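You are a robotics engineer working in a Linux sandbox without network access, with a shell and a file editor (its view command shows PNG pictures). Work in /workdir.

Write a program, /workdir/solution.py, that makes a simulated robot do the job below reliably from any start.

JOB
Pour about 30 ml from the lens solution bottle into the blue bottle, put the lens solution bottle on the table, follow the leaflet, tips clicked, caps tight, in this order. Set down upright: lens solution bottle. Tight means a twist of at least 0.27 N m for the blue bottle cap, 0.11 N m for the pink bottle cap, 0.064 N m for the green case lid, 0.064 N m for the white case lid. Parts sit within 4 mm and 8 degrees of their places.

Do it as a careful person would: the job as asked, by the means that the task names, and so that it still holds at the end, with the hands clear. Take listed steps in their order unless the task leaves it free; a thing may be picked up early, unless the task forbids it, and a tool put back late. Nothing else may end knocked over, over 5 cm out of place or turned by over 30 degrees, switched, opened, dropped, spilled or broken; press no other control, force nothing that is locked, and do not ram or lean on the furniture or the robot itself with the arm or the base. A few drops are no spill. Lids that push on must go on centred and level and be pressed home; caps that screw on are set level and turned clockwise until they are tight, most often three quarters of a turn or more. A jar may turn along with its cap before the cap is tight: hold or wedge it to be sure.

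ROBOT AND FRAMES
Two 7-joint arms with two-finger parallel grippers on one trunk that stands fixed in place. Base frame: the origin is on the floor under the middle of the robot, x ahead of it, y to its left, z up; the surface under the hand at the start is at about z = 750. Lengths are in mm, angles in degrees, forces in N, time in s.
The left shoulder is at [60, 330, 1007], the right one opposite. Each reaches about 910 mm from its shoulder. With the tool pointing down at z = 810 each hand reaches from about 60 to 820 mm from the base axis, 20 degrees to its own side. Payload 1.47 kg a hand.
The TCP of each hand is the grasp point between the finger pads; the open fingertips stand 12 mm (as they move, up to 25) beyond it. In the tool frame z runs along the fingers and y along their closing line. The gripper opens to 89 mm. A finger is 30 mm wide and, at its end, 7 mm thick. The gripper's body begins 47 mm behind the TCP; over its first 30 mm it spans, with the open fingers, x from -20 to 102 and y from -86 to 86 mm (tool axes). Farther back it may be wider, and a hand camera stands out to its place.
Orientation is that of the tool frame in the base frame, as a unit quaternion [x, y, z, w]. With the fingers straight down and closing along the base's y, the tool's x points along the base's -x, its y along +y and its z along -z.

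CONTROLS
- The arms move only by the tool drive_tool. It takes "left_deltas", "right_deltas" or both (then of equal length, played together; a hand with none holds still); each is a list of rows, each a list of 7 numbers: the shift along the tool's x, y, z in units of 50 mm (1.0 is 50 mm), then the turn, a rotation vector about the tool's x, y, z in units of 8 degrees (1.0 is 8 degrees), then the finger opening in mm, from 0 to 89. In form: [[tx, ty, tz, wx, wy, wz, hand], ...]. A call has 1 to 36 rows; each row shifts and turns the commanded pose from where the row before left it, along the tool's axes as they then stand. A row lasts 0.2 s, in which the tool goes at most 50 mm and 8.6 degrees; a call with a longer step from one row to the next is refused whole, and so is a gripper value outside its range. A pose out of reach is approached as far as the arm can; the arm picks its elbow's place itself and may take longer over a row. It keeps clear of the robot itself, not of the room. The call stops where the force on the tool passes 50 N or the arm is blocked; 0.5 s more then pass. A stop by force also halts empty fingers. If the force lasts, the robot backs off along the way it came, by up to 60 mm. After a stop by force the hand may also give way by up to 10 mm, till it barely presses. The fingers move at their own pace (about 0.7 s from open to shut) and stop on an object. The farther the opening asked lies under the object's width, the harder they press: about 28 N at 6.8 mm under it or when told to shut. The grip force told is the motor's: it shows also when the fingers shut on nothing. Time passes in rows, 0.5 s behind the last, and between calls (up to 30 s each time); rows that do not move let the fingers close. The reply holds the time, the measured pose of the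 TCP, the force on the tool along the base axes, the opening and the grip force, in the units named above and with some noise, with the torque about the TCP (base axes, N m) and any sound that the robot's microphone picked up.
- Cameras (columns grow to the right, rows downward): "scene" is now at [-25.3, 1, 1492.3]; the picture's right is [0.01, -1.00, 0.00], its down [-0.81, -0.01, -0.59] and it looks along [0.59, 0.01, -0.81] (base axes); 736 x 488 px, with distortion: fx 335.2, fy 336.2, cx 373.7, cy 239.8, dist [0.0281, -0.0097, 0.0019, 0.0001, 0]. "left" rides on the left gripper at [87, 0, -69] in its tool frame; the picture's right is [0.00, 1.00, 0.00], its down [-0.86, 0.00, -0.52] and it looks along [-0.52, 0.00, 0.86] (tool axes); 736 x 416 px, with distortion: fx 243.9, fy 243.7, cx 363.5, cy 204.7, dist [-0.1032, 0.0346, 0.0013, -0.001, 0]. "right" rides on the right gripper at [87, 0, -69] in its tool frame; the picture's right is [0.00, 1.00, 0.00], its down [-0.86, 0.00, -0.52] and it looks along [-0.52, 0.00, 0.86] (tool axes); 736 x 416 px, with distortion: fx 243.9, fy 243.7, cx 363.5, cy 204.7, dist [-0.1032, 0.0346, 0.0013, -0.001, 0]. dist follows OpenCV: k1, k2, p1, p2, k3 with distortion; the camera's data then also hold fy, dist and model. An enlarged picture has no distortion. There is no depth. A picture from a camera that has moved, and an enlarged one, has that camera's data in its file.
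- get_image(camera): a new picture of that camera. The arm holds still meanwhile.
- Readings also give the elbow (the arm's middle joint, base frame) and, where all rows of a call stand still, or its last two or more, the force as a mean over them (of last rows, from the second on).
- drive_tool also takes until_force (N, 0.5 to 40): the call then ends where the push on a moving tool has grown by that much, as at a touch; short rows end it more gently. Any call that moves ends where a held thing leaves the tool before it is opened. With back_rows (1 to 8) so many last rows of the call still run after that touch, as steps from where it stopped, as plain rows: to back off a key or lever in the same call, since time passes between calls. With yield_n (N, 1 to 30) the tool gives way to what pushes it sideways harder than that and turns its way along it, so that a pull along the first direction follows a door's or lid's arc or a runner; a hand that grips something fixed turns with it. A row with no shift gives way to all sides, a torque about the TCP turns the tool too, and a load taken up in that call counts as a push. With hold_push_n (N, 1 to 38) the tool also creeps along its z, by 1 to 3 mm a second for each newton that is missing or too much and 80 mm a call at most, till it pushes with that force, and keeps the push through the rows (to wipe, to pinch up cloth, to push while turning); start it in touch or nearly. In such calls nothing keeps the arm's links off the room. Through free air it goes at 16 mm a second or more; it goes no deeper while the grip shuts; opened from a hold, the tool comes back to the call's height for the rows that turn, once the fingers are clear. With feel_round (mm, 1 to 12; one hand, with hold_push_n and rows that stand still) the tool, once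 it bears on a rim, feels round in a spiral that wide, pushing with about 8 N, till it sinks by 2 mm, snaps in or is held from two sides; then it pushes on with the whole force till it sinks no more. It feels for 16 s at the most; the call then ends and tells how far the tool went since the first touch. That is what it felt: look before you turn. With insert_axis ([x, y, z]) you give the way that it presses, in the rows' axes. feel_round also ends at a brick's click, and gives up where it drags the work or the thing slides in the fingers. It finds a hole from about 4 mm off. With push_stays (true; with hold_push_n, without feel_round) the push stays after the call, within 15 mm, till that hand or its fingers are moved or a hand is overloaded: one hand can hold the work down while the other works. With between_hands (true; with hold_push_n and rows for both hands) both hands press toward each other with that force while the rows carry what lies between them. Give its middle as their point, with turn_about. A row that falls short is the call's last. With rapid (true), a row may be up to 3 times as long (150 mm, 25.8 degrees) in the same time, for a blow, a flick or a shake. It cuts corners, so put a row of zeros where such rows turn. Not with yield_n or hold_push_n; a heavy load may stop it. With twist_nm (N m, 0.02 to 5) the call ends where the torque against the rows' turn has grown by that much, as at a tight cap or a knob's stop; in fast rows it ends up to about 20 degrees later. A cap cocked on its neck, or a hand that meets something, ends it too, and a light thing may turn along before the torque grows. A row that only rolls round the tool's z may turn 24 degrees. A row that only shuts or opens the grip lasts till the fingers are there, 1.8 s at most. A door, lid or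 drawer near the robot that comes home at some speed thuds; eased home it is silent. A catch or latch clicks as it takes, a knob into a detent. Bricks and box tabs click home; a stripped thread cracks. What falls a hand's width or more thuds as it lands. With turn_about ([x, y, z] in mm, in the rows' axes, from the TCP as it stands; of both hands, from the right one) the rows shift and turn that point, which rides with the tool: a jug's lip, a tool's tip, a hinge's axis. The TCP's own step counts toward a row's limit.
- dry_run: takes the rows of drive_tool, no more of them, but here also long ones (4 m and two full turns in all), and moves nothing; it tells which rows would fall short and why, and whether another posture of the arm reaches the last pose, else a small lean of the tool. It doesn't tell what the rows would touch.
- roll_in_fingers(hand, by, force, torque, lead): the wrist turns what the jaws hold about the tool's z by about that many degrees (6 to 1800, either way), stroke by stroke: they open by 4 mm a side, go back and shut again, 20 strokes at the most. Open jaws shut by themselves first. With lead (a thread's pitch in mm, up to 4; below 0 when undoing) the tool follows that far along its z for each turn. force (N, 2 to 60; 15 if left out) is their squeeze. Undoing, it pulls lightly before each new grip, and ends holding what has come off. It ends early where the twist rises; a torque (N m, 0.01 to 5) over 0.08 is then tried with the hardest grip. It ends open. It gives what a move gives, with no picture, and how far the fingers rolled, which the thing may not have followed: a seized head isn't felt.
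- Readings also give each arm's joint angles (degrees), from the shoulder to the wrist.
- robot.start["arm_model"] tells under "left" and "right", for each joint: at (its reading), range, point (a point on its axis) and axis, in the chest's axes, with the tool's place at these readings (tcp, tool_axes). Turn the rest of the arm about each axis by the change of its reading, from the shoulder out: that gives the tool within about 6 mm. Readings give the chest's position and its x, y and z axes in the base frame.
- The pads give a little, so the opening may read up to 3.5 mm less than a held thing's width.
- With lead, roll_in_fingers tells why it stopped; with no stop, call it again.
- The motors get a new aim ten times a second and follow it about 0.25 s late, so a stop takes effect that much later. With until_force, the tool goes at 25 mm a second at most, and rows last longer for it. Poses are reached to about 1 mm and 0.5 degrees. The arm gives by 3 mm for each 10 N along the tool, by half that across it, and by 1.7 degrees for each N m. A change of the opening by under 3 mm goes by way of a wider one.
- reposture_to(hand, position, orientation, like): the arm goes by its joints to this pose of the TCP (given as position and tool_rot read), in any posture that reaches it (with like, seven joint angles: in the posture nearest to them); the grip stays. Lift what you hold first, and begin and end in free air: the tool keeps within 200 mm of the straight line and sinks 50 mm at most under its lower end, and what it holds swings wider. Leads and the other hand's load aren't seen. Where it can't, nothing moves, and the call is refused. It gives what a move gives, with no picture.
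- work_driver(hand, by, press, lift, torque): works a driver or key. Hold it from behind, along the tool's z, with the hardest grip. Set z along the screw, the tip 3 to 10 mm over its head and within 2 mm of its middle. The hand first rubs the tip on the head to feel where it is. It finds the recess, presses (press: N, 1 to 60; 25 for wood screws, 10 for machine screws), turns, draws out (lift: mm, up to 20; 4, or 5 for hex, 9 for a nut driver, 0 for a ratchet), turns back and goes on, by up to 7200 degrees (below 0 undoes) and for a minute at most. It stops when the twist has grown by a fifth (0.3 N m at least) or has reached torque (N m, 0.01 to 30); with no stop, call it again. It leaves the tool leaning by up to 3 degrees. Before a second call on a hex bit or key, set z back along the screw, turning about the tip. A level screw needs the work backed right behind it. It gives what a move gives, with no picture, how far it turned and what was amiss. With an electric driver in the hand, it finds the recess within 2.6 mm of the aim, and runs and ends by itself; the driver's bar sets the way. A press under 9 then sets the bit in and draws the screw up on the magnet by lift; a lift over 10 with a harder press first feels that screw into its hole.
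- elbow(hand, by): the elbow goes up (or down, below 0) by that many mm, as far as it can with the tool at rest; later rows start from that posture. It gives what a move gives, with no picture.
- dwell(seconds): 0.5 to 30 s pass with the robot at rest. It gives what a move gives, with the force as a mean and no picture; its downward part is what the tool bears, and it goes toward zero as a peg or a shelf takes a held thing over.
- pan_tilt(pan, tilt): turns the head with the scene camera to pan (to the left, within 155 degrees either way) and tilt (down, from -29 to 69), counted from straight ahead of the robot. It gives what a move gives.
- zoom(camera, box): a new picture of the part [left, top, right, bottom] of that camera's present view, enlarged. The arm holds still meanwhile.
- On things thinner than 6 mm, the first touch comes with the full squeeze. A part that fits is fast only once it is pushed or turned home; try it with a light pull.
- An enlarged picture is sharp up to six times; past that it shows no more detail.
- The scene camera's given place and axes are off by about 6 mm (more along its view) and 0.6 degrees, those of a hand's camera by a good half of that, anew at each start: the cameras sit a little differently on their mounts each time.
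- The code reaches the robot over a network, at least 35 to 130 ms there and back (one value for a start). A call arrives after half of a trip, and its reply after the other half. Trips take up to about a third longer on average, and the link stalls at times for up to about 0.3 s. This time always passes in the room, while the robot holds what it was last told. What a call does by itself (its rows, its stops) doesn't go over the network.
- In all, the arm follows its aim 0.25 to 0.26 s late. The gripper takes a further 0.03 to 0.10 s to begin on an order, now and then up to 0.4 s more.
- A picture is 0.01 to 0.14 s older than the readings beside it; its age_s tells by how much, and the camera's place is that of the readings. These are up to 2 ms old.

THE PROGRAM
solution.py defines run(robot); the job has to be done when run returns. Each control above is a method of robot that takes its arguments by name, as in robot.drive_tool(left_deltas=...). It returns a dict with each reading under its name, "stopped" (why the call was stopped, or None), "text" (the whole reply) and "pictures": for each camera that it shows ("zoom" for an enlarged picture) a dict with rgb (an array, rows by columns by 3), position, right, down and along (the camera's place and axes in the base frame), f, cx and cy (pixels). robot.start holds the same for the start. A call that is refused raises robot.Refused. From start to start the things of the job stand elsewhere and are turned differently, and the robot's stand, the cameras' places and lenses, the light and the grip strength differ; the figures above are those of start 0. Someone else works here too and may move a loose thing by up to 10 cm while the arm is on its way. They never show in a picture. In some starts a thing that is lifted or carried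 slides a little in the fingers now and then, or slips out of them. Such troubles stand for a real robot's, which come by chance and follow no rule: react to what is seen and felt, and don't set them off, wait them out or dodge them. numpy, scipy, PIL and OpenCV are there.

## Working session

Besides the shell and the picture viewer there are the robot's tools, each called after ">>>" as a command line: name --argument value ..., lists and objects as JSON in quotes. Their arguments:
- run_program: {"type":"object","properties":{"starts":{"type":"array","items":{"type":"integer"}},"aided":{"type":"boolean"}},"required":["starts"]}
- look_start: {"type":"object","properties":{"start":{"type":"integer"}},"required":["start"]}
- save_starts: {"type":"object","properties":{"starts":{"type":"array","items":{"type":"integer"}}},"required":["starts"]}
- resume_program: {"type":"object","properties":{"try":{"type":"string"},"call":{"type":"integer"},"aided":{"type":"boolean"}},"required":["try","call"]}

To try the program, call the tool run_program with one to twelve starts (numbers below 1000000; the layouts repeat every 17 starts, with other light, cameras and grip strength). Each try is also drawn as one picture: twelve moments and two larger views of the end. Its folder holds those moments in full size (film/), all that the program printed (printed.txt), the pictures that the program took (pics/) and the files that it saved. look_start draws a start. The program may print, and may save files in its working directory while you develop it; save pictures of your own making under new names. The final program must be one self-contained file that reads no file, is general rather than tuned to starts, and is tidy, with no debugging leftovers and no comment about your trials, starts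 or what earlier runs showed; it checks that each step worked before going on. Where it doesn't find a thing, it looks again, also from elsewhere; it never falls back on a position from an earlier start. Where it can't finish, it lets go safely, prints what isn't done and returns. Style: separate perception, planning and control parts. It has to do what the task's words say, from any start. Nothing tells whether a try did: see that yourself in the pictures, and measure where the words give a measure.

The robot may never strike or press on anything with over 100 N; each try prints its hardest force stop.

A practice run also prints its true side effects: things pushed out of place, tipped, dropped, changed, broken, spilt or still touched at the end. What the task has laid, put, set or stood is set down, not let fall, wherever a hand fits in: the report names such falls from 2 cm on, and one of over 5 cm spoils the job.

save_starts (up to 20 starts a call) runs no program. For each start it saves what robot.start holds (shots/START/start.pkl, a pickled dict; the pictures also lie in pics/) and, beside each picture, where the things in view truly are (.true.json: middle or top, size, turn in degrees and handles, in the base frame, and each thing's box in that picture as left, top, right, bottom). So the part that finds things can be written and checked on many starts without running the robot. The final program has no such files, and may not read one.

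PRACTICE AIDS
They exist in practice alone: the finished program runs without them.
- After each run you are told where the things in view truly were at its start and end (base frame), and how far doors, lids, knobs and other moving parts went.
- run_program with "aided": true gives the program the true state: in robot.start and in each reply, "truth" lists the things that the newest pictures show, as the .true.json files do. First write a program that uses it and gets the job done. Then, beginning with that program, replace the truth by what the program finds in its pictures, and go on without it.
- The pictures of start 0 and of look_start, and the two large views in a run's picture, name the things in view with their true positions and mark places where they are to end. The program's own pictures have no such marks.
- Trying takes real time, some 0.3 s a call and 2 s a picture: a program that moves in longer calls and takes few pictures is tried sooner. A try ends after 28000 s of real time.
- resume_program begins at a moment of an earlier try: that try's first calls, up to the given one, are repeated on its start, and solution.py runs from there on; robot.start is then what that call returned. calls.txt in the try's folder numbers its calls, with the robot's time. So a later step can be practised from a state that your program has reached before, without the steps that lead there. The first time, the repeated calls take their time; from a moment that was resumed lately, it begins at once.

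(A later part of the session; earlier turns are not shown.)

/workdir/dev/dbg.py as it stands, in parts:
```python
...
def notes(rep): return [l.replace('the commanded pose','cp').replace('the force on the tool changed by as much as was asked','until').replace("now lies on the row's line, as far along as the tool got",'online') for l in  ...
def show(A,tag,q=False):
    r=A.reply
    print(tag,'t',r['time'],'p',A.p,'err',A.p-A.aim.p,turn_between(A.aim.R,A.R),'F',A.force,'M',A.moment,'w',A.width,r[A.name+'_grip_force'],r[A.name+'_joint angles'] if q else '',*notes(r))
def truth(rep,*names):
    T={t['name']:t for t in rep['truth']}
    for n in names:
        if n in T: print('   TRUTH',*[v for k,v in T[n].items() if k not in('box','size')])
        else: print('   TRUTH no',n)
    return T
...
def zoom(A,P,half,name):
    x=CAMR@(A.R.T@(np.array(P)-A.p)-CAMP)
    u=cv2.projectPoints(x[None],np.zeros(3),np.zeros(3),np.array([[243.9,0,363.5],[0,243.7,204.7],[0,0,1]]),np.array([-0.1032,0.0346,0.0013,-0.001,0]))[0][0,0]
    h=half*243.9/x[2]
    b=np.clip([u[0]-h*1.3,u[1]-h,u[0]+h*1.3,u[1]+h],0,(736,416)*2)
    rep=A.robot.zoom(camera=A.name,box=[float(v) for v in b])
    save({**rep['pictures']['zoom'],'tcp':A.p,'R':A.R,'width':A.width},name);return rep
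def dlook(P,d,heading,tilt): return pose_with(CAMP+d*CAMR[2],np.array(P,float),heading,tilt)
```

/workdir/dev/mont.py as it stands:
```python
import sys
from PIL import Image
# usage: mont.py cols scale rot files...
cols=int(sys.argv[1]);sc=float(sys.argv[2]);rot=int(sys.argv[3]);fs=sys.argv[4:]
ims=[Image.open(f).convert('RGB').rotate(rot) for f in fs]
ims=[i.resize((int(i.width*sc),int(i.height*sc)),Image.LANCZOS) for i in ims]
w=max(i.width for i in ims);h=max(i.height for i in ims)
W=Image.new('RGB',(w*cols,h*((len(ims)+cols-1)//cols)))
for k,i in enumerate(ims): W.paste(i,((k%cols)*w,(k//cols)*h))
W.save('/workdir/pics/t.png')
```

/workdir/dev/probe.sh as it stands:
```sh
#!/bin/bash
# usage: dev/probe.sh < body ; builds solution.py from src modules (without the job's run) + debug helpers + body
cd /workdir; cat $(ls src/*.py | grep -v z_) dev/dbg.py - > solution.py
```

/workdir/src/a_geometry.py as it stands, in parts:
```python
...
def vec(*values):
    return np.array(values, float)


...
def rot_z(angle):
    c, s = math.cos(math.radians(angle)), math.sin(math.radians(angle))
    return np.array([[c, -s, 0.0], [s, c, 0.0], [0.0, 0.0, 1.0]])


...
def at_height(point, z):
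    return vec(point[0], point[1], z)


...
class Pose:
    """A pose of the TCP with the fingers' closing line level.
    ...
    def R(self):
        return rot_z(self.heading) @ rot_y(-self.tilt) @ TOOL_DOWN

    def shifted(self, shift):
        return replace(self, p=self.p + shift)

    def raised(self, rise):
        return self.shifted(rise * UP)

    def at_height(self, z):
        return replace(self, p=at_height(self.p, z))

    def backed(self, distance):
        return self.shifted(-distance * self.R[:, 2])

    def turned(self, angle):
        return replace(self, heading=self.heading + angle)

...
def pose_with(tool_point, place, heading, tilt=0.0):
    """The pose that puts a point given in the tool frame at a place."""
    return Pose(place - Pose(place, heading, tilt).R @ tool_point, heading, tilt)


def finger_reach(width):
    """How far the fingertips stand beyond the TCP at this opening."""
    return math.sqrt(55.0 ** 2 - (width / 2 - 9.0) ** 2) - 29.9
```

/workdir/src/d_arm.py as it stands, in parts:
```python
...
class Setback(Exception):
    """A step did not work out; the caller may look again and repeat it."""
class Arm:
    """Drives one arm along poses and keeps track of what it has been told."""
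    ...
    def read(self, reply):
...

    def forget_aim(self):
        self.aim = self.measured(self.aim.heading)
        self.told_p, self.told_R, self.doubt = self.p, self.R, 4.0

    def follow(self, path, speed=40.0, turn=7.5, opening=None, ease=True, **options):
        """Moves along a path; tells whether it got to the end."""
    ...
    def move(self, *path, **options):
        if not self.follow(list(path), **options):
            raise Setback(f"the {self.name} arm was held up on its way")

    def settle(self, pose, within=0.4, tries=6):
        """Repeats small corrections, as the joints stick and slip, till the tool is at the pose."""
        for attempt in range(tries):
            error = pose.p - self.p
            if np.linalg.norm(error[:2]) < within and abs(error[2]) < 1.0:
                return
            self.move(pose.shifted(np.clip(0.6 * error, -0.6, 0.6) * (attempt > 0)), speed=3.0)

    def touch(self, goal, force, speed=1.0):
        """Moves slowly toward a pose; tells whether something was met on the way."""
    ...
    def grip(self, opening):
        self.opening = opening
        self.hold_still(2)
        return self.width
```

```bash
cd /workdir; sed -n '60,100p' runs/007_start6/solution.py | tail -28; python3 dev/mont.py 3 0.7 180 runs/007_start6/front40.png runs/007_start6/front89.png runs/007_start6/front10.png runs/007_start6/side.png runs/007_start6/side36.png runs/012_start6/held.png
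```

```text
    L.go(P,Rz(az+90)@DOWN,w=36)
    z(P+[0,0,25],70,'side36');z(P+[0,0,90],125,'side')
    L.go(P+[0,0,-100]+[100,-100,0],w=36) if 0 else None
    z(np.array([385,372,828.]),95,'lsb')
    z(np.array([511,87,796.]),50,'bb')
```

View /workdir/pics/t.png

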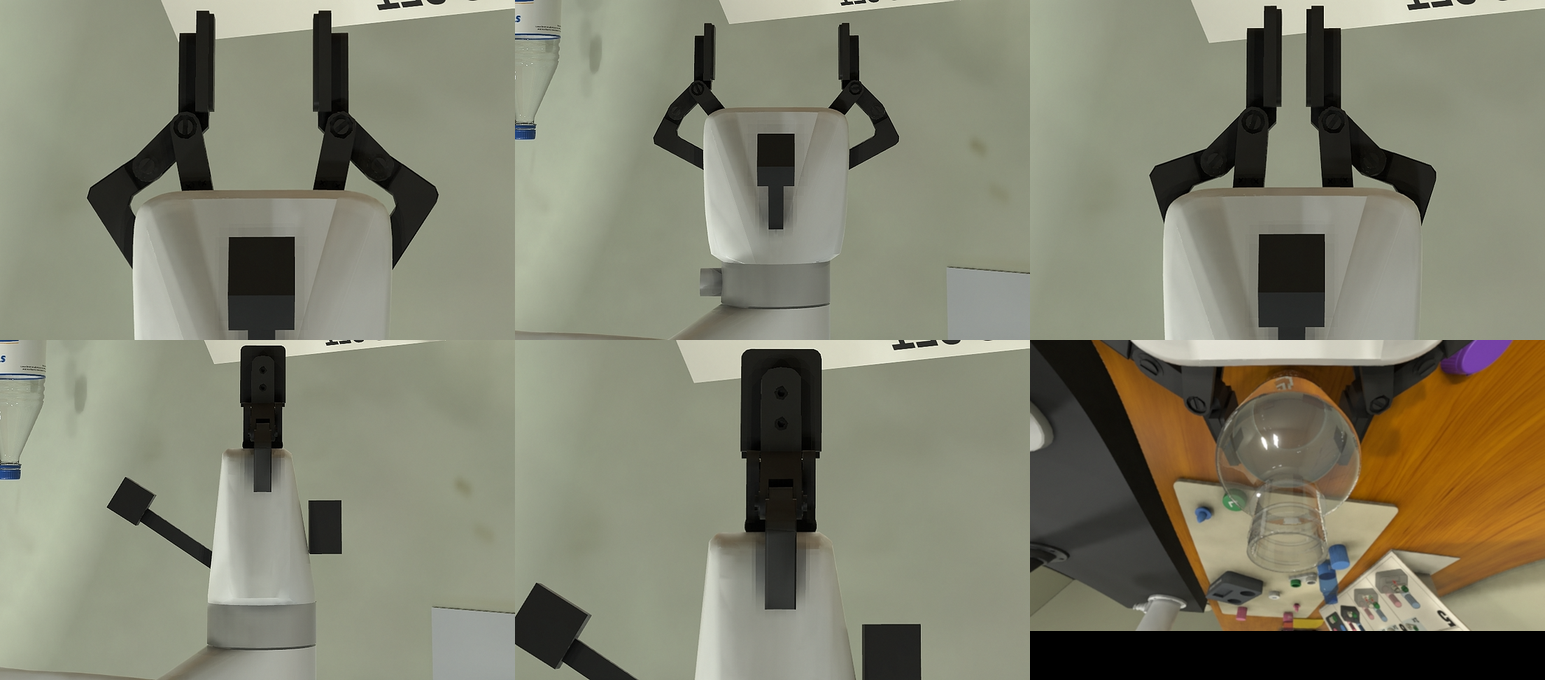

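```bash
cd /workdir; cat >> src/a_geometry.py <<'E'


def hand_spheres(width):
    """Centres in the tool frame and radii of spheres that fill the hand and wrist."""
    tip, half = finger_reach(width), width / 2
    joint = vec(0, half + 13, tip - 45)
    knee = joint + vec(0, 32 - 0.107 * width, -18 - 0.19 * width)
    one_side = [(x, half + 3.75, tip - back, 3.75) for x in (-11.25, -4, 4, 11.25) for back in (3.75, 11, 19, 27, 36)]
    one_side += [(x, half + 9, tip - back, 5) for x in (-3, 3) for back in (14, 22, 30, 38)]
    one_side += [(*(joint + share * (knee - joint)), 9) for share in (0, 0.33, 0.67, 1)]
    one_side += [(*(knee + share * (vec(0, 42, -85) - knee)), 9) for share in (0.33, 0.67)]
    one_side += [(x, y, -55, 8) for x in (-14, 14) for y in (8, 25, 41)]
    one_side += [(x, 36, z, 14) for x in (-10, 10) for z in (-70, -90)]
    one_side += [(0, 12, -70, 23), (0, 20, -100, 29), (0, 14, -130, 35)]
    middle = [(0, 0, -165, 42), (0, 0, -200, 48), (0, 0, -245, 55),
              (-45, 0, -92, 16), (-45, 0, -110, 16), (91, 0, -84, 19), (70, 0, -100, 8), (50, 0, -115, 8)]
    spheres = np.array(one_side + [(x, -y, z, r) for x, y, z, r in one_side] + middle, float)
    return spheres[:, :3], spheres[:, 3]
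E
dev/probe.sh <<'E'
def gap(P1,w1,P2,w2):
    c1,r1=hand_spheres(w1);c2,r2=hand_spheres(w2)
    a=P1.p+c1@P1.R.T;b=P2.p+c2@P2.R.T
    return (np.linalg.norm(a[:,None]-b[None],axis=2)-r1[:,None]-r2[None]).min()
def run(robot):
    robot.start=robot.dwell(seconds=.5)
    L=Arm(robot,'left');A=Arm(robot,'right')
    T=truth(robot.get_image(camera='scene'),'pink bottle','pink bottle cap','travel caddy')
    B=np.array(T['pink bottle']['centre'])
    A.move(A.aim.at_height(1000))
    L.move(Pose(vec(400,100,1100),-40),opening=40)
    hd=110
    H=pose_with(vec(0,0,14),at_height(B,808),hd,76)
    print([(rel,round(gap(H,35,Pose(at_height(B,845+finger_reach(40)),hd+rel),40))) for rel in range(-180,1,10)])
    A.move(H.backed(70).at_height(1000),H.backed(70),opening=50)
    A.move(H,speed=15);A.settle(H);A.grip(0);show(A,'hold',1);print(A.reply['right_elbow'])
    G=Pose(at_height(B,845+finger_reach(32)),hd-118)
    L.move(G.at_height(1000));L.move(G);L.settle(G);show(L,'at',1)
    n=0
    for k in range(22):
        L.grip(0)
        fine=False
        ok=L.follow([G.turned(-36)],turn=7.3,ease=False,twist_nm=0.1);show(L,'turn%d'%k)
        if not ok: break
        L.grip(38);L.move(G,turn=7.5,ease=False)
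        if k%3==0: truth(zoom(A,at_height(B,840),40,'s%d'%k),'pink bottle','pink bottle cap')
    truth(zoom(A,at_height(B,840),40,'seat'),'pink bottle','pink bottle cap')
    for k in range(5):
        L.grip(38);L.move(G);L.grip(0)
        for i in range(9):
            L.follow([L.aim.turned(-4)],ease=False);L.read(robot.dwell(seconds=.5))
            print(k,i,L.moment,L.force,L.width,A.robot and L.reply['right_moment'],notes(L.reply)[:-1])
        truth(zoom(A,at_height(B,840),40,'t%d'%k),'pink bottle','pink bottle cap')
E
```

```text
(no output)
```

>>> resume_program --try "009_start6" --call 48 --aided true

```text
start 6: the program ran to its end; ended at 292 s after 177 calls; force stops 0; side effects: set pink is still touched; set pink cap is still touched; picture: runs/019_start6/film.png
truly, at the start (base frame, mm): lens solution bottle middle [385.0, 372.0, 828.0], turned -132.0 degrees; blue bottle middle [511.0, 87.0, 796.0], turned 46.0 degrees; table top [665.0, 80.0, 750.0], turned -90.0 degrees; travel caddy middle [317.0, -65.0, 772.0], turned -118.0 degrees; pink bottle middle [496.0, -308.0, 796.0], turned -132.0 degrees; twin case middle [479.0, 17.0, 767.0], turned 34.0 degrees; blue dropper tip middle [285.0, 215.0, 770.0], turned 165.0 degrees; blue bottle cap middle [515.0, 146.0, 775.0], turned 18.0 degrees; pink dropper tip middle [505.0, -194.0, 770.0], turned 8.0 degrees; pink bottle cap middle [332.0, -276.0, 775.0], turned 1.0 degrees; green case lid middle [332.0, 249.0, 764.0], turned -67.0 degrees; white case lid middle [424.0, -104.0, 764.0], turned -80.0 degrees; cream work board middle [415.0, -55.0, 754.0], turned -89.0 degrees; lens solution bottle flip lid middle [523.0, 446.0, 771.0], turned to -0.0 degrees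 (shut 0.0, open 150.0); lens solution bottle cap middle [523.0, 445.0, 759.0], turned -72.0 degrees; leaflet middle [715.0, -70.0, 883.0], turned -94.0 degrees
truly, at the end (base frame, mm): lens solution bottle middle [385.0, 372.0, 828.0], turned -132.0 degrees; blue bottle middle [511.0, 87.0, 796.0], turned 46.0 degrees; table top [665.0, 80.0, 750.0], turned -90.0 degrees; travel caddy middle [318.0, -71.0, 772.0], turned -117.0 degrees; pink bottle middle [320.0, -115.0, 801.0], turned -164.0 degrees; twin case middle [479.0, 17.0, 767.0], turned 34.0 degrees; blue dropper tip middle [285.0, 215.0, 770.0], turned 165.0 degrees; blue bottle cap middle [515.0, 146.0, 775.0], turned 18.0 degrees; pink bottle cap middle [320.0, -114.0, 843.0], turned 9.0 degrees; green case lid middle [332.0, 249.0, 764.0], turned -67.0 degrees; white case lid middle [424.0, -104.0, 764.0], turned -80.0 degrees; cream work board middle [415.0, -55.0, 754.0], turned -89.0 degrees; leaflet middle [715.0, -70.0, 883.0], turned -94.0 degrees
truly, parts that move: lens solution bottle flip lid turns from 0 (shut) to 150 (open) degrees: -0 at the start, -0 to -0 on the way, -0 at the end
] []
   TRUTH pink bottle [319.0, -114.0, 801.0] -86.0 0 [763.0, 839.0]
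   TRUTH pink bottle cap [319.0, -114.0, 843.0] 87.0 0 [826.0, 861.0]
2 0 [ 0.   -0.07  0.54] [ 0.35 -1.35  0.  ] 32.0 [-0.03, 0.01, -0.58] []
2 1 [-0.12  0.05  0.59] [-0.09 -1.4  -0.15] 32.0 [0.02, 0.0, -0.61] []
2 2 [ 0.02 -0.06  0.77] [0.77 0.42 0.03] 32.0 [-0.01, 0.02, -0.78] []
2 3 [-0.02 -0.09  0.77] [ 0.69 -0.83  0.12] 32.0 [-0.01, 0.0, -0.72] []
2 4 [ 0.02 -0.04  0.66] [ 0.98 -0.15 -0.05] 32.0 [0.01, 0.07, -0.68] []
2 5 [-0.04 -0.14  0.62] [ 1.92 -0.29  0.25] 32.0 [0.01, 0.04, -0.61] []
2 6 [ 0.08 -0.09  0.54] [2.05 0.94 0.18] 32.0 [0.04, -0.04, -0.51] []
2 7 [-0.03 -0.11  0.44] [ 1.51 -0.59  0.  ] 32.0 [0.02, 0.05, -0.43] []
2 8 [-0.08 -0.19  0.41] [ 2.47 -0.84  0.18] 32.0 [0.03, 0.05, -0.36] []
   TRUTH pink bottle [320.0, -115.0, 800.0] -113.0 0 [762.0, 838.0]
   TRUTH pink bottle cap [320.0, -115.0, 842.0] 60.0 0 [825.0, 860.0]
3 0 [-0.15  0.    0.44] [-1.42 -3.08  0.19] 31.8 [-0.04, 0.04, -0.47] []
3 1 [-0.07  0.07  0.51] [-1.65 -1.76  0.23] 31.8 [-0.02, 0.03, -0.6] []
3 2 [-0.02 -0.04  0.53] [-0.02  0.78  0.41] 31.8 [0.03, 0.04, -0.6] []
3 3 [-0.06 -0.02  0.72] [ 0.37 -1.05  1.9 ] 31.8 [-0.01, 0.04, -0.73] []
3 4 [0.   0.01 0.81] [-0.69 -0.19  1.24] 31.8 [-0.05, 0.04, -0.79] []
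3 5 [-0.06  0.    0.7 ] [-0.95 -0.76  2.54] 31.8 [-0.03, 0.04, -0.75] []
3 6 [-0.08 -0.03  0.64] [-0.01 -1.05  2.38] 31.8 [-0.04, 0.05, -0.63] []
3 7 [-0.02  0.06  0.57] [-1.03  0.19  1.05] 31.8 [0.03, 0.04, -0.58] []
3 8 [-0.07 -0.05  0.5 ] [-0.87 -0.82  2.28] 31.8 [-0.04, 0.08, -0.49] []
   TRUTH pink bottle [321.0, -115.0, 800.0] -137.0 0 [762.0, 838.0]
   TRUTH pink bottle cap [321.0, -115.0, 842.0] 36.0 0 [825.0, 859.0]
4 0 [-0.04 -0.01  0.47] [-0.95 -0.51 -0.02] 31.9 [0.05, 0.09, -0.47] []
4 1 [-0.12  0.    0.3 ] [-1.95 -1.46  0.  ] 31.9 [0.01, 0.08, -0.3] []
4 2 [-0.12 -0.01  0.54] [-1.52 -1.06  0.17] 31.9 [0.12, 0.06, -0.58] []
4 3 [-0.06 -0.09  0.65] [ 0.22 -1.02 -0.13] 31.9 [0.03, 0.05, -0.64] []
4 4 [-0.07 -0.05  0.73] [ 0.18 -0.96  0.15] 31.9 [0.03, -0.02, -0.74] []
4 5 [-0.01 -0.03  0.78] [ 1.47 -0.55  0.  ] 31.9 [0.01, -0.04, -0.73] []
4 6 [-0.03 -0.05  0.72] [ 1.17 -1.11 -0.08] 31.9 [0.04, -0.01, -0.67] []
4 7 [-0.14 -0.07  0.62] [ 1.37 -2.09  0.42] 31.9 [0.01, 0.05, -0.59] []
4 8 [ 0.01 -0.09  0.51] [ 2.51  0.02 -0.07] 31.9 [0.04, -0.04, -0.52] []
   TRUTH pink bottle [320.0, -115.0, 801.0] -164.0 1 [763.0, 839.0]
   TRUTH pink bottle cap [320.0, -114.0, 843.0] 9.0 1 [826.0, 861.0]
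```

```bash
cd /workdir; cat runs/019_start6/printed.txt | sed "s/left joints allow.*//g; s/'//g" | cut -c1-230 | head -60
```

```text
   TRUTH pink bottle [320.0, -114.0, 800.0] -55.0 0 [762.0, 838.0]
   TRUTH pink bottle cap [320.0, -114.0, 846.0] -155.0 0 [829.0, 863.0]
   TRUTH travel caddy [318.0, -70.0, 772.0] -117.0 0 [758.0, 786.0]
[(-180, 0), (-170, 2), (-160, 9), (-150, 17), (-140, 16), (-130, 9), (-120, 5), (-110, -1), (-100, -10), (-90, -15), (-80, -10), (-70, -1), (-60, 5), (-50, 9), (-40, 16), (-30, 17), (-20, 17), (-10, 16), (0, 15)]
hold t 115.9 p [ 324.5 -126.6  811. ] err [ 0.43  0.68 -0.5 ] [0.02 0.07 0.06] F [-0.06  0.14  0.02] M [ 0.03 -0.01 -0.01] w 34.4 28.2 [98.5, -71.6, -114.4, 148.5, -1.2, 43.4, -116.5] right joints allow a turn about the tools z of
[150.3, -607.2, 1079.6]
at t 123.7 p [ 320.  -113.7  868.7] err [-0.18 -0.3  -0.74] [-0.24 -0.21  0.02] F [-0.4  0.6 -0.7] M [ 0.02 -0.02  0.01] w 39.3 0.0 [32.2, 16.9, 29.1, 115.0, -10.2, 50.5, 58.8] 
turn0 t 126.4 p [ 319.6 -113.5  869.1] err [-0.4   0.5  -0.55] [-0.32  0.13 -0.21] F [ 0.6 -1.4  0.1] M [-0.04  0.03  0.02] w 32.0 27.5  
   TRUTH pink bottle [320.0, -114.0, 800.0] -55.0 0 [762.0, 838.0]
   TRUTH pink bottle cap [320.0, -114.0, 846.0] 169.0 0 [828.0, 863.0]
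turn1 t 132.4 p [ 320.  -114.1  870. ] err [ 0.   -0.1   0.35] [ 0.15  0.06 -0.31] F [ 0.9 -0.9  0.2] M [-0.01  0.01  0.  ] w 31.8 27.9  
turn2 t 137.7 p [ 320.1 -114.5  870.7] err [ 0.1  -0.5   1.05] [ 0.15  0.06 -0.21] F [ 0.4 -1.   0.8] M [-0.02  0.02  0.  ] w 32.3 27.5  
turn3 t 143.1 p [ 319.9 -113.9  869.5] err [-0.1   0.1  -0.15] [0.04 0.11 0.05] F [-0.5 -0.4  2. ] M [0.05 0.01 0.02] w 32.3 27.7  
   TRUTH pink bottle [320.0, -114.0, 800.0] -55.0 0 [762.0, 838.0]
   TRUTH pink bottle cap [320.0, -114.0, 845.0] 62.0 0 [827.0, 862.0]
turn4 t 148.6 p [ 320.2 -114.4  869. ] err [ 0.2  -0.4  -0.65] [-0.11  0.04  0.31] F [-0.1  0.1  1. ] M [-0.02  0.01  0.  ] w 31.6 27.8  
turn5 t 153.9 p [ 319.9 -113.8  869.9] err [-0.1   0.2   0.25] [-0.21  0.09  0.05] F [ 0.9 -2.7 -0.5] M [-0.06 -0.01  0.  ] w 31.8 27.7  
turn6 t 159.3 p [ 319.5 -113.5  869.7] err [-0.5   0.5   0.05] [ 0.15  0.06 -0.1 ] F [-0.1 -0.2  2.3] M [ 0.    0.03 -0.01] w 32.0 28.9  
   TRUTH pink bottle [320.0, -114.0, 800.0] -55.0 0 [762.0, 838.0]
   TRUTH pink bottle cap [320.0, -114.0, 844.0] -47.0 0 [826.0, 861.0]
turn7 t 164.7 p [ 319.8 -114.   869.2] err [-0.2   0.   -0.45] [0.26 0.02 0.05] F [-0.3  0.7  0.7] M [ 0.03 -0.06  0.01] w 32.5 28.1  
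turn8 t 170.1 p [ 319.3 -113.   869.4] err [-0.7   1.   -0.25] [-0.02  0.26  0.05] F [ 0.2 -0.2  0.1] M [ 0.   -0.02  0.  ] w 31.8 27.7  
turn9 t 175.5 p [ 320.  -113.7  868.9] err [ 0.    0.3  -0.75] [0.   0.   0.16] F [ 0.7 -0.5 -2.5] M [-0.05 -0.05 -0.01] w 32.1 28.6  
   TRUTH pink bottle [320.0, -114.0, 800.0] -55.0 0 [762.0, 838.0]
   TRUTH pink bottle cap [320.0, -114.0, 843.0] -155.0 0 [826.0, 860.0]
turn10 t 181.0 p [ 319.9 -113.9  869.5] err [-0.1   0.1  -0.15] [-0.04 -0.11 -0.21] F [ 1.  -0.8 -0.1] M [-0.02 -0.01  0.02] w 32.1 28.0  
turn11 t 187.1 p [ 319.9 -113.7  870.3] err [0. 0. 0.] [-0.26  0.    0.  ] F [ 0.4 -0.3  0.2] M [-0.01 -0.02  0.04] w 32.1 28.2  
   TRUTH pink bottle [320.0, -114.0, 800.0] -55.0 0 [762.0, 838.0]
   TRUTH pink bottle cap [320.0, -114.0, 842.0] 134.0 0 [825.0, 859.0]
0 0 [0.04 0.07 0.14] [-0.75 -1.26  2.18] 32.3 [-0.08, -0.01, -0.13] []
0 1 [-0.01  0.03  0.16] [-1.04 -0.68  2.66] 32.3 [-0.04, 0.05, -0.16] []
0 2 [0.07 0.06 0.18] [-1.22 -1.26  2.51] 32.3 [-0.09, 0.01, -0.2] []
0 3 [0.03 0.02 0.19] [-0.82 -0.56  2.77] 32.3 [-0.02, 0.0, -0.23] []
0 4 [ 0.03 -0.02  0.63] [-1.19 -0.43  4.18] 32.3 [0.02, 0.1, -0.61] []
0 5 [ 0.   -0.06  0.59] [ 1.6  -1.69  2.41] 32.1 [-0.04, -0.03, -0.58] []
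0 6 [-0.09 -0.07  0.49] [1.38 0.03 4.34] 31.9 [0.14, 0.01, -0.45] []
0 7 [ 0.01 -0.03  0.68] [-0.03  0.27  5.27] 32.0 [0.1, 0.02, -0.68] []
0 8 [0.   0.   0.82] [-0.2  -0.28  4.57] 32.0 [-0.01, 0.02, -0.8] []
   TRUTH pink bottle [321.0, -114.0, 800.0] -60.0 0 [762.0, 838.0]
   TRUTH pink bottle cap [321.0, -114.0, 842.0] 113.0 0 [825.0, 859.0]
1 0 [-0.09  0.01  0.58] [ 0.13 -2.84 -0.15] 31.8 [-0.09, -0.07, -0.59] []
1 1 [-0.14 -0.07  0.74] [ 1.66 -2.45  0.  ] 31.8 [-0.01, -0.01, -0.69] []
1 2 [-0.09 -0.03  0.75] [ 1.72 -1.92 -0.22] 31.8 [0.03, -0.06, -0.73] []
1 3 [-0.01 -0.1   0.73] [ 2.3  -0.37 -1.78] 31.8 [0.05, -0.07, -0.66] []
1 4 [-0.05 -0.12  0.61] [ 1.96 -1.11 -2.09] 31.8 [0.02, 0.04, -0.57] []
1 5 [-0.15 -0.13  0.54] [ 2.01 -1.63 -3.04] 31.8 [0.06, 0.0, -0.51] []
1 6 [-0.1  -0.05  0.48] [ 1.72 -2.   -3.18] 31.8 [0.05, 0.0, -0.45] []
1 7 [-0.03 -0.04  0.37] [ 1.87 -1.37 -2.9 ] 31.8 [0.04, 0.03, -0.35] []
1 8 [-0.13 -0.09  0.57] [ 2.5  -1.82 -3.1 ] 31.8 [0.07, -0.05, -0.53] []
   TRUTH pink bottle [319.0, -114.0, 801.0] -86.0 0 [763.0, 839.0]
   TRUTH pink bottle cap [319.0, -114.0, 843.0] 87.0 0 [826.0, 861.0]
2 0 [ 0.   -0.07  0.54] [ 0.35 -1.35  0.  ] 32.0 [-0.03, 0.01, -0.58] []
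2 1 [-0.12  0.05  0.59] [-0.09 -1.4  -0.15] 32.0 [0.02, 0.0, -0.61] []
2 2 [ 0.02 -0.06  0.77] [0.77 0.42 0.03] 32.0 [-0.01, 0.02, -0.78] []
2 3 [-0.02 -0.09  0.77] [ 0.69 -0.83  0.12] 32.0 [-0.01, 0.0, -0.72] []
2 4 [ 0.02 -0.04  0.66] [ 0.98 -0.15 -0.05] 32.0 [0.01, 0.07, -0.68] []
2 5 [-0.04 -0.14  0.62] [ 1.92 -0.29  0.25] 32.0 [0.01, 0.04, -0.61] []
2 6 [ 0.08 -0.09  0.54] [2.05 0.94 0.18] 32.0 [0.04, -0.04, -0.51] []
2 7 [-0.03 -0.11  0.44] [ 1.51 -0.59  0.  ] 32.0 [0.02, 0.05, -0.43] []
2 8 [-0.08 -0.19  0.41] [ 2.47 -0.84  0.18] 32.0 [0.03, 0.05, -0.36] []
```

```bash
cd /workdir
dev/probe.sh <<'E'
def run(robot):
    robot.start=robot.dwell(seconds=.5)
    L=Arm(robot,'left');A=Arm(robot,'right')
    T=truth(robot.get_image(camera='scene'),'twin case','travel caddy','white case lid','green case lid')
    C=np.array(T['travel caddy']['centre']);cy=T['travel caddy']['yaw'];Rc=rot_z(cy)
    K=np.array(T['twin case']['centre']);ky=T['twin case']['yaw']
    A.move(A.aim.at_height(950))
    G=Pose(at_height(K,758+10+finger_reach(63)),ky+90)
    A.move(G.at_height(950),G.raised(50),opening=73);zoom(A,at_height(K,770),45,'k_pre')
    A.move(G,speed=15);A.settle(G);A.grip(0);show(A,'grip')
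    truth(zoom(A,at_height(K,770),45,'k_grip'),'twin case')
    A.move(G.raised(110));truth(zoom(A,A.p-[0,0,25],45,'k_held'),'twin case')
    slot=C+Rc@[0,-27,0]
    S=Pose(at_height(slot,786+10+finger_reach(63)),cy+90)
    A.move(S.raised(90))
    L.move(dlook(at_height(slot,790),230,-60,70+20));show(L,'L',1)
    A.move(S.raised(2),speed=15);A.settle(S.raised(2))
    def both(n): truth(zoom(A,at_height(slot,790),45,n),'twin case','travel caddy');zoom(L,at_height(slot,790),45,n+'2')
    both('k_above')
    for d in ((0,0),(0,.7),(0,-.7),(.7,0),(-.7,0),(.7,.7),(-.7,-.7),(.7,-.7),(-.7,.7)):
        S2=S.shifted(vec(*d,0));A.move(S2.raised(1.5));A.settle(S2.raised(1.5))
        A.touch(S2.raised(-14),3);show(A,'down')
        if A.p[2]<S.p[2]-3:break
    both('k_down')
    A.touch(A.aim.raised(-5),8);show(A,'down');both('k_press')
    A.grip(70);A.move(S.raised(100));both('k_done')
E
```

```text
(no output)
```

>>> resume_program --try "009_start6" --call 48 --aided true

```text
start 6: the program crashed; ended at 125 s after 18 calls; force stops 0; side effects: set case is still touched; picture: runs/020_start6/film.png
truly, at the start (base frame, mm): lens solution bottle middle [385.0, 372.0, 828.0], turned -132.0 degrees; blue bottle middle [511.0, 87.0, 796.0], turned 46.0 degrees; table top [665.0, 80.0, 750.0], turned -90.0 degrees; travel caddy middle [317.0, -65.0, 772.0], turned -118.0 degrees; pink bottle middle [496.0, -308.0, 796.0], turned -132.0 degrees; twin case middle [479.0, 17.0, 767.0], turned 34.0 degrees; blue dropper tip middle [285.0, 215.0, 770.0], turned 165.0 degrees; blue bottle cap middle [515.0, 146.0, 775.0], turned 18.0 degrees; pink dropper tip middle [505.0, -194.0, 770.0], turned 8.0 degrees; pink bottle cap middle [332.0, -276.0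, 775.0], turned 1.0 degrees; green case lid middle [332.0, 249.0, 764.0], turned -67.0 degrees; white case lid middle [424.0, -104.0, 764.0], turned -80.0 degrees; cream work board middle [415.0, -55.0, 754.0], turned -89.0 degrees; lens solution bottle flip lid middle [523.0, 446.0, 771.0], turned to -0.0 degrees (shut 0.0, open 150.0); lens solution bottle cap middle [523.0, 445.0, 759.0], turned -72.0 degrees; leaflet middle [715.0, -70.0, 883.0], turned -94.0 degrees
truly, at the end (base frame, mm): lens solution bottle middle [385.0, 372.0, 828.0], turned -132.0 degrees; blue bottle middle [511.0, 87.0, 796.0], turned 46.0 degrees; table top [665.0, 80.0, 750.0], turned -90.0 degrees; travel caddy middle [318.0, -70.0, 772.0], turned -117.0 degrees; pink bottle middle [320.0, -114.0, 800.0], turned -55.0 degrees; twin case middle [294.0, -58.0, 887.0], turned -117.0 degrees; blue dropper tip middle [285.0, 215.0, 770.0], turned 165.0 degrees; blue bottle cap middle [515.0, 146.0, 775.0], turned 18.0 degrees; pink bottle cap middle [320.0, -114.0, 846.0], turned -155.0 degrees; green case lid middle [332.0, 249.0, 764.0], turned -67.0 degrees; white case lid middle [424.0, -104.0, 764.0], turned -80.0 degrees; cream work board middle [415.0, -55.0, 754.0], turned -89.0 degrees; leaflet middle [715.0, -70.0, 883.0], turned -94.0 degrees; lens solution bottle flip lid middle [523.0, 446.0, 771.0], turned to -0.0 degrees (shut 0.0, open 150.0); lens solution bottle cap middle [523.0, 445.0, 759.0], turned -72.0 degrees
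truly, parts that move: lens solution bottle flip lid turns from 0 (shut) to 150 (open) degrees: -0 at the start, -0 to -0 on the way, -0 at the end
   TRUTH twin case [479.0, 17.0, 767.0] 34.0 0 [758.0, 776.0]
   TRUTH travel caddy [318.0, -70.0, 772.0] -117.0 0 [758.0, 786.0]
   TRUTH white case lid [424.0, -104.0, 764.0] -80.0 0 [758.0, 771.0]
   TRUTH green case lid [332.0, 249.0, 764.0] -67.0 0 [758.0, 771.0]
grip t 111.6 p [478.2  16.6 788.9] err [-0.68 -0.04  1.1 ] [-0.05 -0.1   0.05] F [-0.03  0.11  0.5 ] M [ 0.01  0.   -0.03] w 62.7 27.9  right joints allow a turn about the tool's z of: [300.0, -130.0]
   TRUTH twin case [478.0, 16.0, 767.0] 34.0 0 [758.0, 777.0]
   TRUTH twin case [480.0, 16.0, 876.0] 34.0 0 [867.0, 886.0]
Traceback (most recent call last):
  File "solution.py", line 302, in run
    L.move(dlook(at_height(slot,790),230,-60,70+20));show(L,'L',1)
    ~~~~~~^^^^^^^^^^^^^^^^^^^^^^^^^^^^^^^^^^^^^^^^^^
  File "solution.py", line 232, in move
    raise Setback(f"the {self.name} arm was held up on its way")
<run_path>.Setback: the left arm was held up on its way
```

```bash
cd /workdir; cat runs/020_start6/printed.txt | sed "s/[a-z]* joints allow.*//g; s/'//g" | cut -c1-200 | head -12; cd runs/020_start6; python3 ../../dev/mont.py 3 0.7 0 k_held.png k_above.png k_above2.png k_down.png k_down2.png k_done.png
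```

```text
   TRUTH twin case [479.0, 17.0, 767.0] 34.0 0 [758.0, 776.0]
   TRUTH travel caddy [318.0, -70.0, 772.0] -117.0 0 [758.0, 786.0]
   TRUTH white case lid [424.0, -104.0, 764.0] -80.0 0 [758.0, 771.0]
   TRUTH green case lid [332.0, 249.0, 764.0] -67.0 0 [758.0, 771.0]
grip t 111.6 p [478.2  16.6 788.9] err [-0.68 -0.04  1.1 ] [-0.05 -0.1   0.05] F [-0.03  0.11  0.5 ] M [ 0.01  0.   -0.03] w 62.7 27.9  
   TRUTH twin case [478.0, 16.0, 767.0] 34.0 0 [758.0, 777.0]
   TRUTH twin case [480.0, 16.0, 876.0] 34.0 0 [867.0, 886.0]
Traceback (most recent call last):
  File "/workdir/runs/020_start6/../../dev/mont.py", line 5, in <module>
    ims=[Image.open(f).convert('RGB').rotate(rot) for f in fs]
         ~~~~~~~~~~^^^
FileNotFoundError: [Errno 2] No such file or directory: 'k_above.png'
```

View /workdir/pics/t.png

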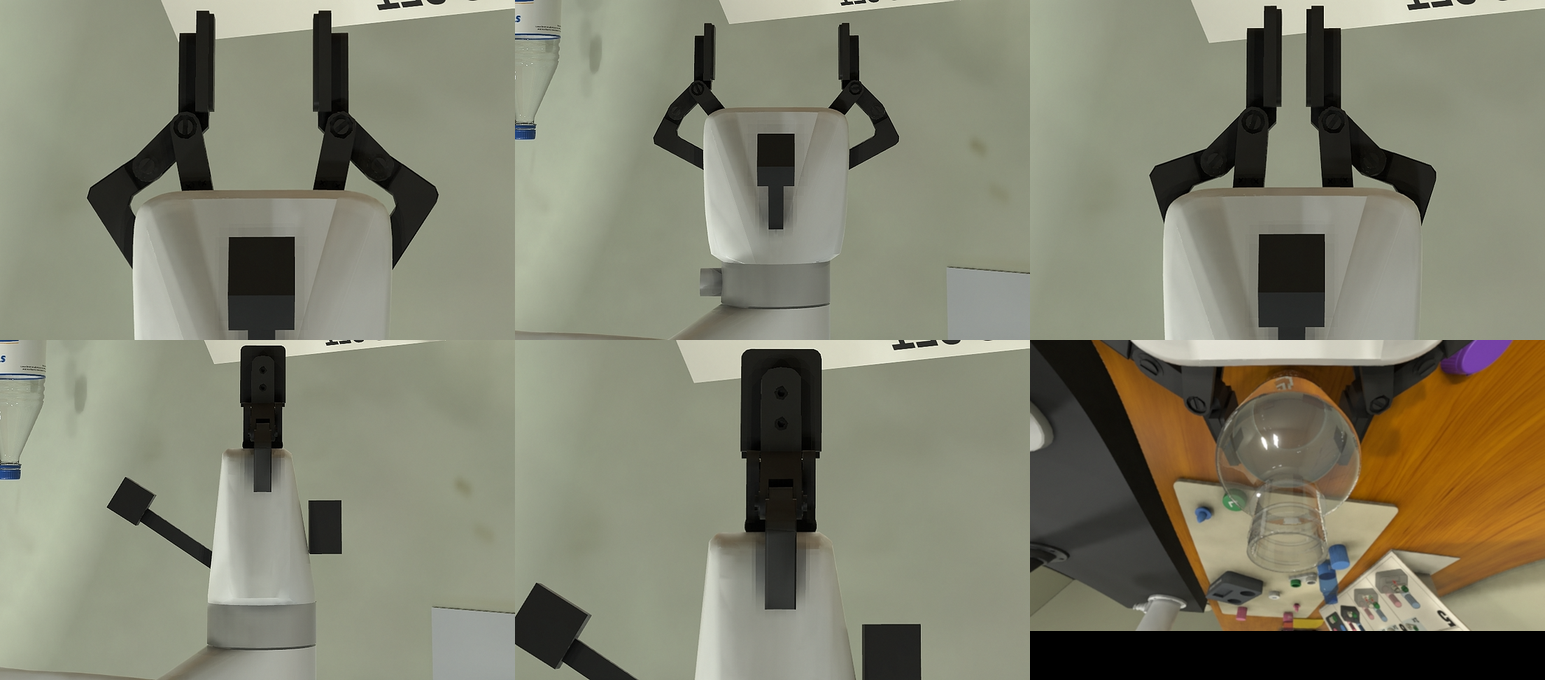

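```bash
cd /workdir; python3 - <<'E'
s=open('src/d_arm.py').read()
s=s.replace('''raise Setback(f"the {self.name} arm was held up on its way")''','''raise Setback(f"the {self.name} arm was held up: {self.complaint()}")''')
s=s.replace('''    def forget_aim(self):''','''    def complaint(self):
        short = [line for line in self.reply["text"].splitlines() if "out of reach" in line]
        return self.reply["stopped"] or " ".join(short)

    def forget_aim(self):''')
open('src/d_arm.py','w').write(s)
s=open('solution.py').read()
b=s[s.index('def run(robot)'):].replace("L.move(dlook(at_height(slot,790),230,-60,70+20))","L.move(Pose(vec(400,250,1100),-180),dlook(at_height(slot,790),230,-280,-20))")
open('/tmp/body.py','w').write(b)
E
dev/probe.sh < /tmp/body.py
```

```text
(no output)
```

>>> resume_program --try "009_start6" --call 48 --aided true

```text
start 6: the program crashed; ended at 124 s after 18 calls; force stops 0; side effects: solution is still touched; set case is still touched; picture: runs/021_start6/film.png
truly, at the start (base frame, mm): lens solution bottle middle [385.0, 372.0, 828.0], turned -132.0 degrees; blue bottle middle [511.0, 87.0, 796.0], turned 46.0 degrees; table top [665.0, 80.0, 750.0], turned -90.0 degrees; travel caddy middle [317.0, -65.0, 772.0], turned -118.0 degrees; pink bottle middle [496.0, -308.0, 796.0], turned -132.0 degrees; twin case middle [479.0, 17.0, 767.0], turned 34.0 degrees; blue dropper tip middle [285.0, 215.0, 770.0], turned 165.0 degrees; blue bottle cap middle [515.0, 146.0, 775.0], turned 18.0 degrees; pink dropper tip middle [505.0, -194.0, 770.0], turned 8.0 degrees; pink bottle cap middle [332.0, -276.0, 775.0], turned 1.0 degrees; green case lid middle [332.0, 249.0, 764.0], turned -67.0 degrees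; white case lid middle [424.0, -104.0, 764.0], turned -80.0 degrees; cream work board middle [415.0, -55.0, 754.0], turned -89.0 degrees; lens solution bottle flip lid middle [523.0, 446.0, 771.0], turned to -0.0 degrees (shut 0.0, open 150.0); lens solution bottle cap middle [523.0, 445.0, 759.0], turned -72.0 degrees; leaflet middle [715.0, -70.0, 883.0], turned -94.0 degrees
truly, at the end (base frame, mm): lens solution bottle middle [385.0, 370.0, 829.0], turned -132.0 degrees; blue bottle middle [511.0, 87.0, 796.0], turned 46.0 degrees; travel caddy middle [318.0, -70.0, 772.0], turned -117.0 degrees; pink bottle middle [320.0, -114.0, 800.0], turned -55.0 degrees; twin case middle [294.0, -59.0, 887.0], turned -118.0 degrees; blue dropper tip middle [285.0, 215.0, 770.0], turned 165.0 degrees; blue bottle cap middle [515.0, 146.0, 775.0], turned 18.0 degrees; pink bottle cap middle [320.0, -114.0, 846.0], turned -155.0 degrees; green case lid middle [332.0, 249.0, 764.0], turned -67.0 degrees; white case lid middle [424.0, -104.0, 764.0], turned -80.0 degrees; cream work board middle [415.0, -55.0, 754.0], turned -89.0 degrees; leaflet middle [715.0, -70.0, 883.0], turned -94.0 degrees
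truly, parts that move: lens solution bottle flip lid turns from 0 (shut) to 150 (open) degrees: -0 at the start, -0 to -0 on the way, -0 at the end
   TRUTH twin case [479.0, 17.0, 767.0] 34.0 0 [758.0, 776.0]
   TRUTH travel caddy [318.0, -70.0, 772.0] -117.0 0 [758.0, 786.0]
   TRUTH white case lid [424.0, -104.0, 764.0] -80.0 0 [758.0, 771.0]
   TRUTH green case lid [332.0, 249.0, 764.0] -67.0 0 [758.0, 771.0]
grip t 111.6 p [478.6  16.3 788.8] err [-0.34 -0.4   0.7 ] [-0.05 -0.1  -0.05] F [ 0.01 -0.07 -0.09] M [-0.02  0.01  0.  ] w 62.7 28.0  right joints allow a turn about the tool's z of: [300.0, -130.0]
   TRUTH twin case [478.0, 17.0, 768.0] 34.0 1 [758.0, 777.0]
   TRUTH twin case [479.0, 17.0, 876.0] 34.0 1 [866.0, 886.0]
Traceback (most recent call last):
  File "solution.py", line 306, in run
    L.move(Pose(vec(400,250,1100),-180),dlook(at_height(slot,790),230,-280,-20));show(L,'L',1)
    ~~~~~~^^^^^^^^^^^^^^^^^^^^^^^^^^^^^^^^^^^^^^^^^^^^^^^^^^^^^^^^^^^^^^^^^^^^^^
  File "solution.py", line 236, in move
    raise Setback(f"the {self.name} arm was held up: {self.complaint()}")
<run_path>.Setback: the left arm was held up: stopped in row 24 (left hand): the arm was blocked (forearm on something outside); the commanded pose is now the measured one
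```

```bash
cd /workdir
python3 - <<'E'
b=open('/tmp/body.py').read()
b=b.replace("    L.move(Pose(vec(400,250,1100),-180),dlook(at_height(slot,790),230,-280,-20));show(L,'L',1)\n","").replace(";zoom(L,at_height(slot,790),45,n+'2')","")
open('/tmp/body.py','w').write(b)
E
dev/probe.sh < /tmp/body.py
```

```text
(no output)
```

>>> resume_program --try "009_start6" --call 48 --aided true

```text
start 6: the program ran to its end; ended at 137 s after 39 calls; force stops 0; side effects: none; picture: runs/022_start6/film.png
truly, at the start (base frame, mm): lens solution bottle middle [385.0, 372.0, 828.0], turned -132.0 degrees; blue bottle middle [511.0, 87.0, 796.0], turned 46.0 degrees; table top [665.0, 80.0, 750.0], turned -90.0 degrees; travel caddy middle [317.0, -65.0, 772.0], turned -118.0 degrees; pink bottle middle [496.0, -308.0, 796.0], turned -132.0 degrees; twin case middle [479.0, 17.0, 767.0], turned 34.0 degrees; blue dropper tip middle [285.0, 215.0, 770.0], turned 165.0 degrees; blue bottle cap middle [515.0, 146.0, 775.0], turned 18.0 degrees; pink dropper tip middle [505.0, -194.0, 770.0], turned 8.0 degrees; pink bottle cap middle [332.0, -276.0, 775.0], turned 1.0 degrees; green case lid middle [332.0, 249.0, 764.0], turned -67.0 degrees; white case lid middle [424.0, -104.0, 764.0], turned -80.0 degrees; cream work board middle [415.0, -55.0, 754.0], turned -89.0 degrees; lens solution bottle flip lid middle [523.0, 446.0, 771.0], turned to -0.0 degrees (shut 0.0, open 150.0); lens solution bottle cap middle [523.0, 445.0, 759.0], turned -72.0 degrees; leaflet middle [715.0, -70.0, 883.0], turned -94.0 degrees
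truly, at the end (base frame, mm): lens solution bottle middle [385.0, 372.0, 828.0], turned -132.0 degrees; blue bottle middle [511.0, 87.0, 796.0], turned 46.0 degrees; table top [665.0, 80.0, 750.0], turned -90.0 degrees; travel caddy middle [318.0, -70.0, 772.0], turned -117.0 degrees; pink bottle middle [320.0, -114.0, 800.0], turned -55.0 degrees; twin case middle [294.0, -57.0, 788.0], turned -117.0 degrees; blue dropper tip middle [285.0, 215.0, 770.0], turned 165.0 degrees; blue bottle cap middle [515.0, 146.0, 775.0], turned 18.0 degrees; pink bottle cap middle [320.0, -114.0, 846.0], turned -155.0 degrees; green case lid middle [332.0, 249.0, 764.0], turned -67.0 degrees; white case lid middle [424.0, -104.0, 764.0], turned -80.0 degrees; cream work board middle [415.0, -55.0, 754.0], turned -89.0 degrees; leaflet middle [715.0, -70.0, 883.0], turned -94.0 degrees; lens solution bottle flip lid middle [523.0, 446.0, 771.0], turned to -0.0 degrees (shut 0.0, open 150.0)
truly, parts that move: lens solution bottle flip lid turns from 0 (shut) to 150 (open) degrees: -0 at the start, -0 to -0 on the way, -0 at the end
   TRUTH twin case [479.0, 17.0, 767.0] 34.0 0 [758.0, 776.0]
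   TRUTH travel caddy [318.0, -70.0, 772.0] -117.0 0 [758.0, 786.0]
   TRUTH white case lid [424.0, -104.0, 764.0] -80.0 0 [758.0, 771.0]
   TRUTH green case lid [332.0, 249.0, 764.0] -67.0 0 [758.0, 771.0]
grip t 111.6 p [478.   16.8 788.6] err [-0.4  -0.2   0.44] [ 0.2  -0.11  0.21] F [-0.1   0.37  0.1 ] M [-0.03  0.03  0.03] w 62.8 28.0  right joints allow a turn about the tool's z of: [300.0, -130.0]
   TRUTH twin case [478.0, 16.0, 767.0] 34.0 0 [758.0, 777.0]
   TRUTH twin case [478.0, 16.0, 877.0] 34.0 1 [867.0, 887.0]
   TRUTH twin case [294.0, -57.0, 797.0] -117.0 1 [787.0, 807.0]
   TRUTH travel caddy [318.0, -70.0, 772.0] -117.0 0 [758.0, 786.0]
down t 132.8 p [294.  -56.6 809.8] err [ 0.04  1.03 -0.01] [-0.08  0.14  0.07] F [ 0.1 -0.1  0.4] M [0.03 0.   0.02] w 62.8 27.5  right joints allow a turn about the tool's z of: [100.0, -250.0] stopped in row 10 (right hand): until; cp online
   TRUTH twin case [294.0, -57.0, 789.0] -117.0 1 [779.0, 798.0]
   TRUTH travel caddy [318.0, -70.0, 772.0] -117.0 0 [758.0, 786.0]
down t 134.3 p [294.2 -56.5 809.6] err [0.24 1.13 0.  ] [ 0.14  0.08 -0.04] F [-0.5 -1.2  1.5] M [ 0.02 -0.04  0.03] w 62.8 27.9  right joints allow a turn about the tool's z of: [100.0, -250.0] stopped in row 4 (right hand): until; cp online
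   TRUTH twin case [294.0, -57.0, 788.0] -117.0 0 [779.0, 798.0]
   TRUTH travel caddy [318.0, -70.0, 772.0] -117.0 0 [758.0, 786.0]
   TRUTH twin case [294.0, -57.0, 788.0] -117.0 0 [779.0, 797.0]
   TRUTH travel caddy [318.0, -70.0, 772.0] -117.0 0 [758.0, 786.0]
```

```bash
cd /workdir; cd runs/022_start6; tail -3 calls.txt; python3 ../../dev/mont.py 3 0.7 180 k_pre.png k_held.png k_above.png k_down.png k_press.png k_done.png
```

```text
85 135.5 s drive_tool
86 137.0 s drive_tool
87 137.1 s zoom
```

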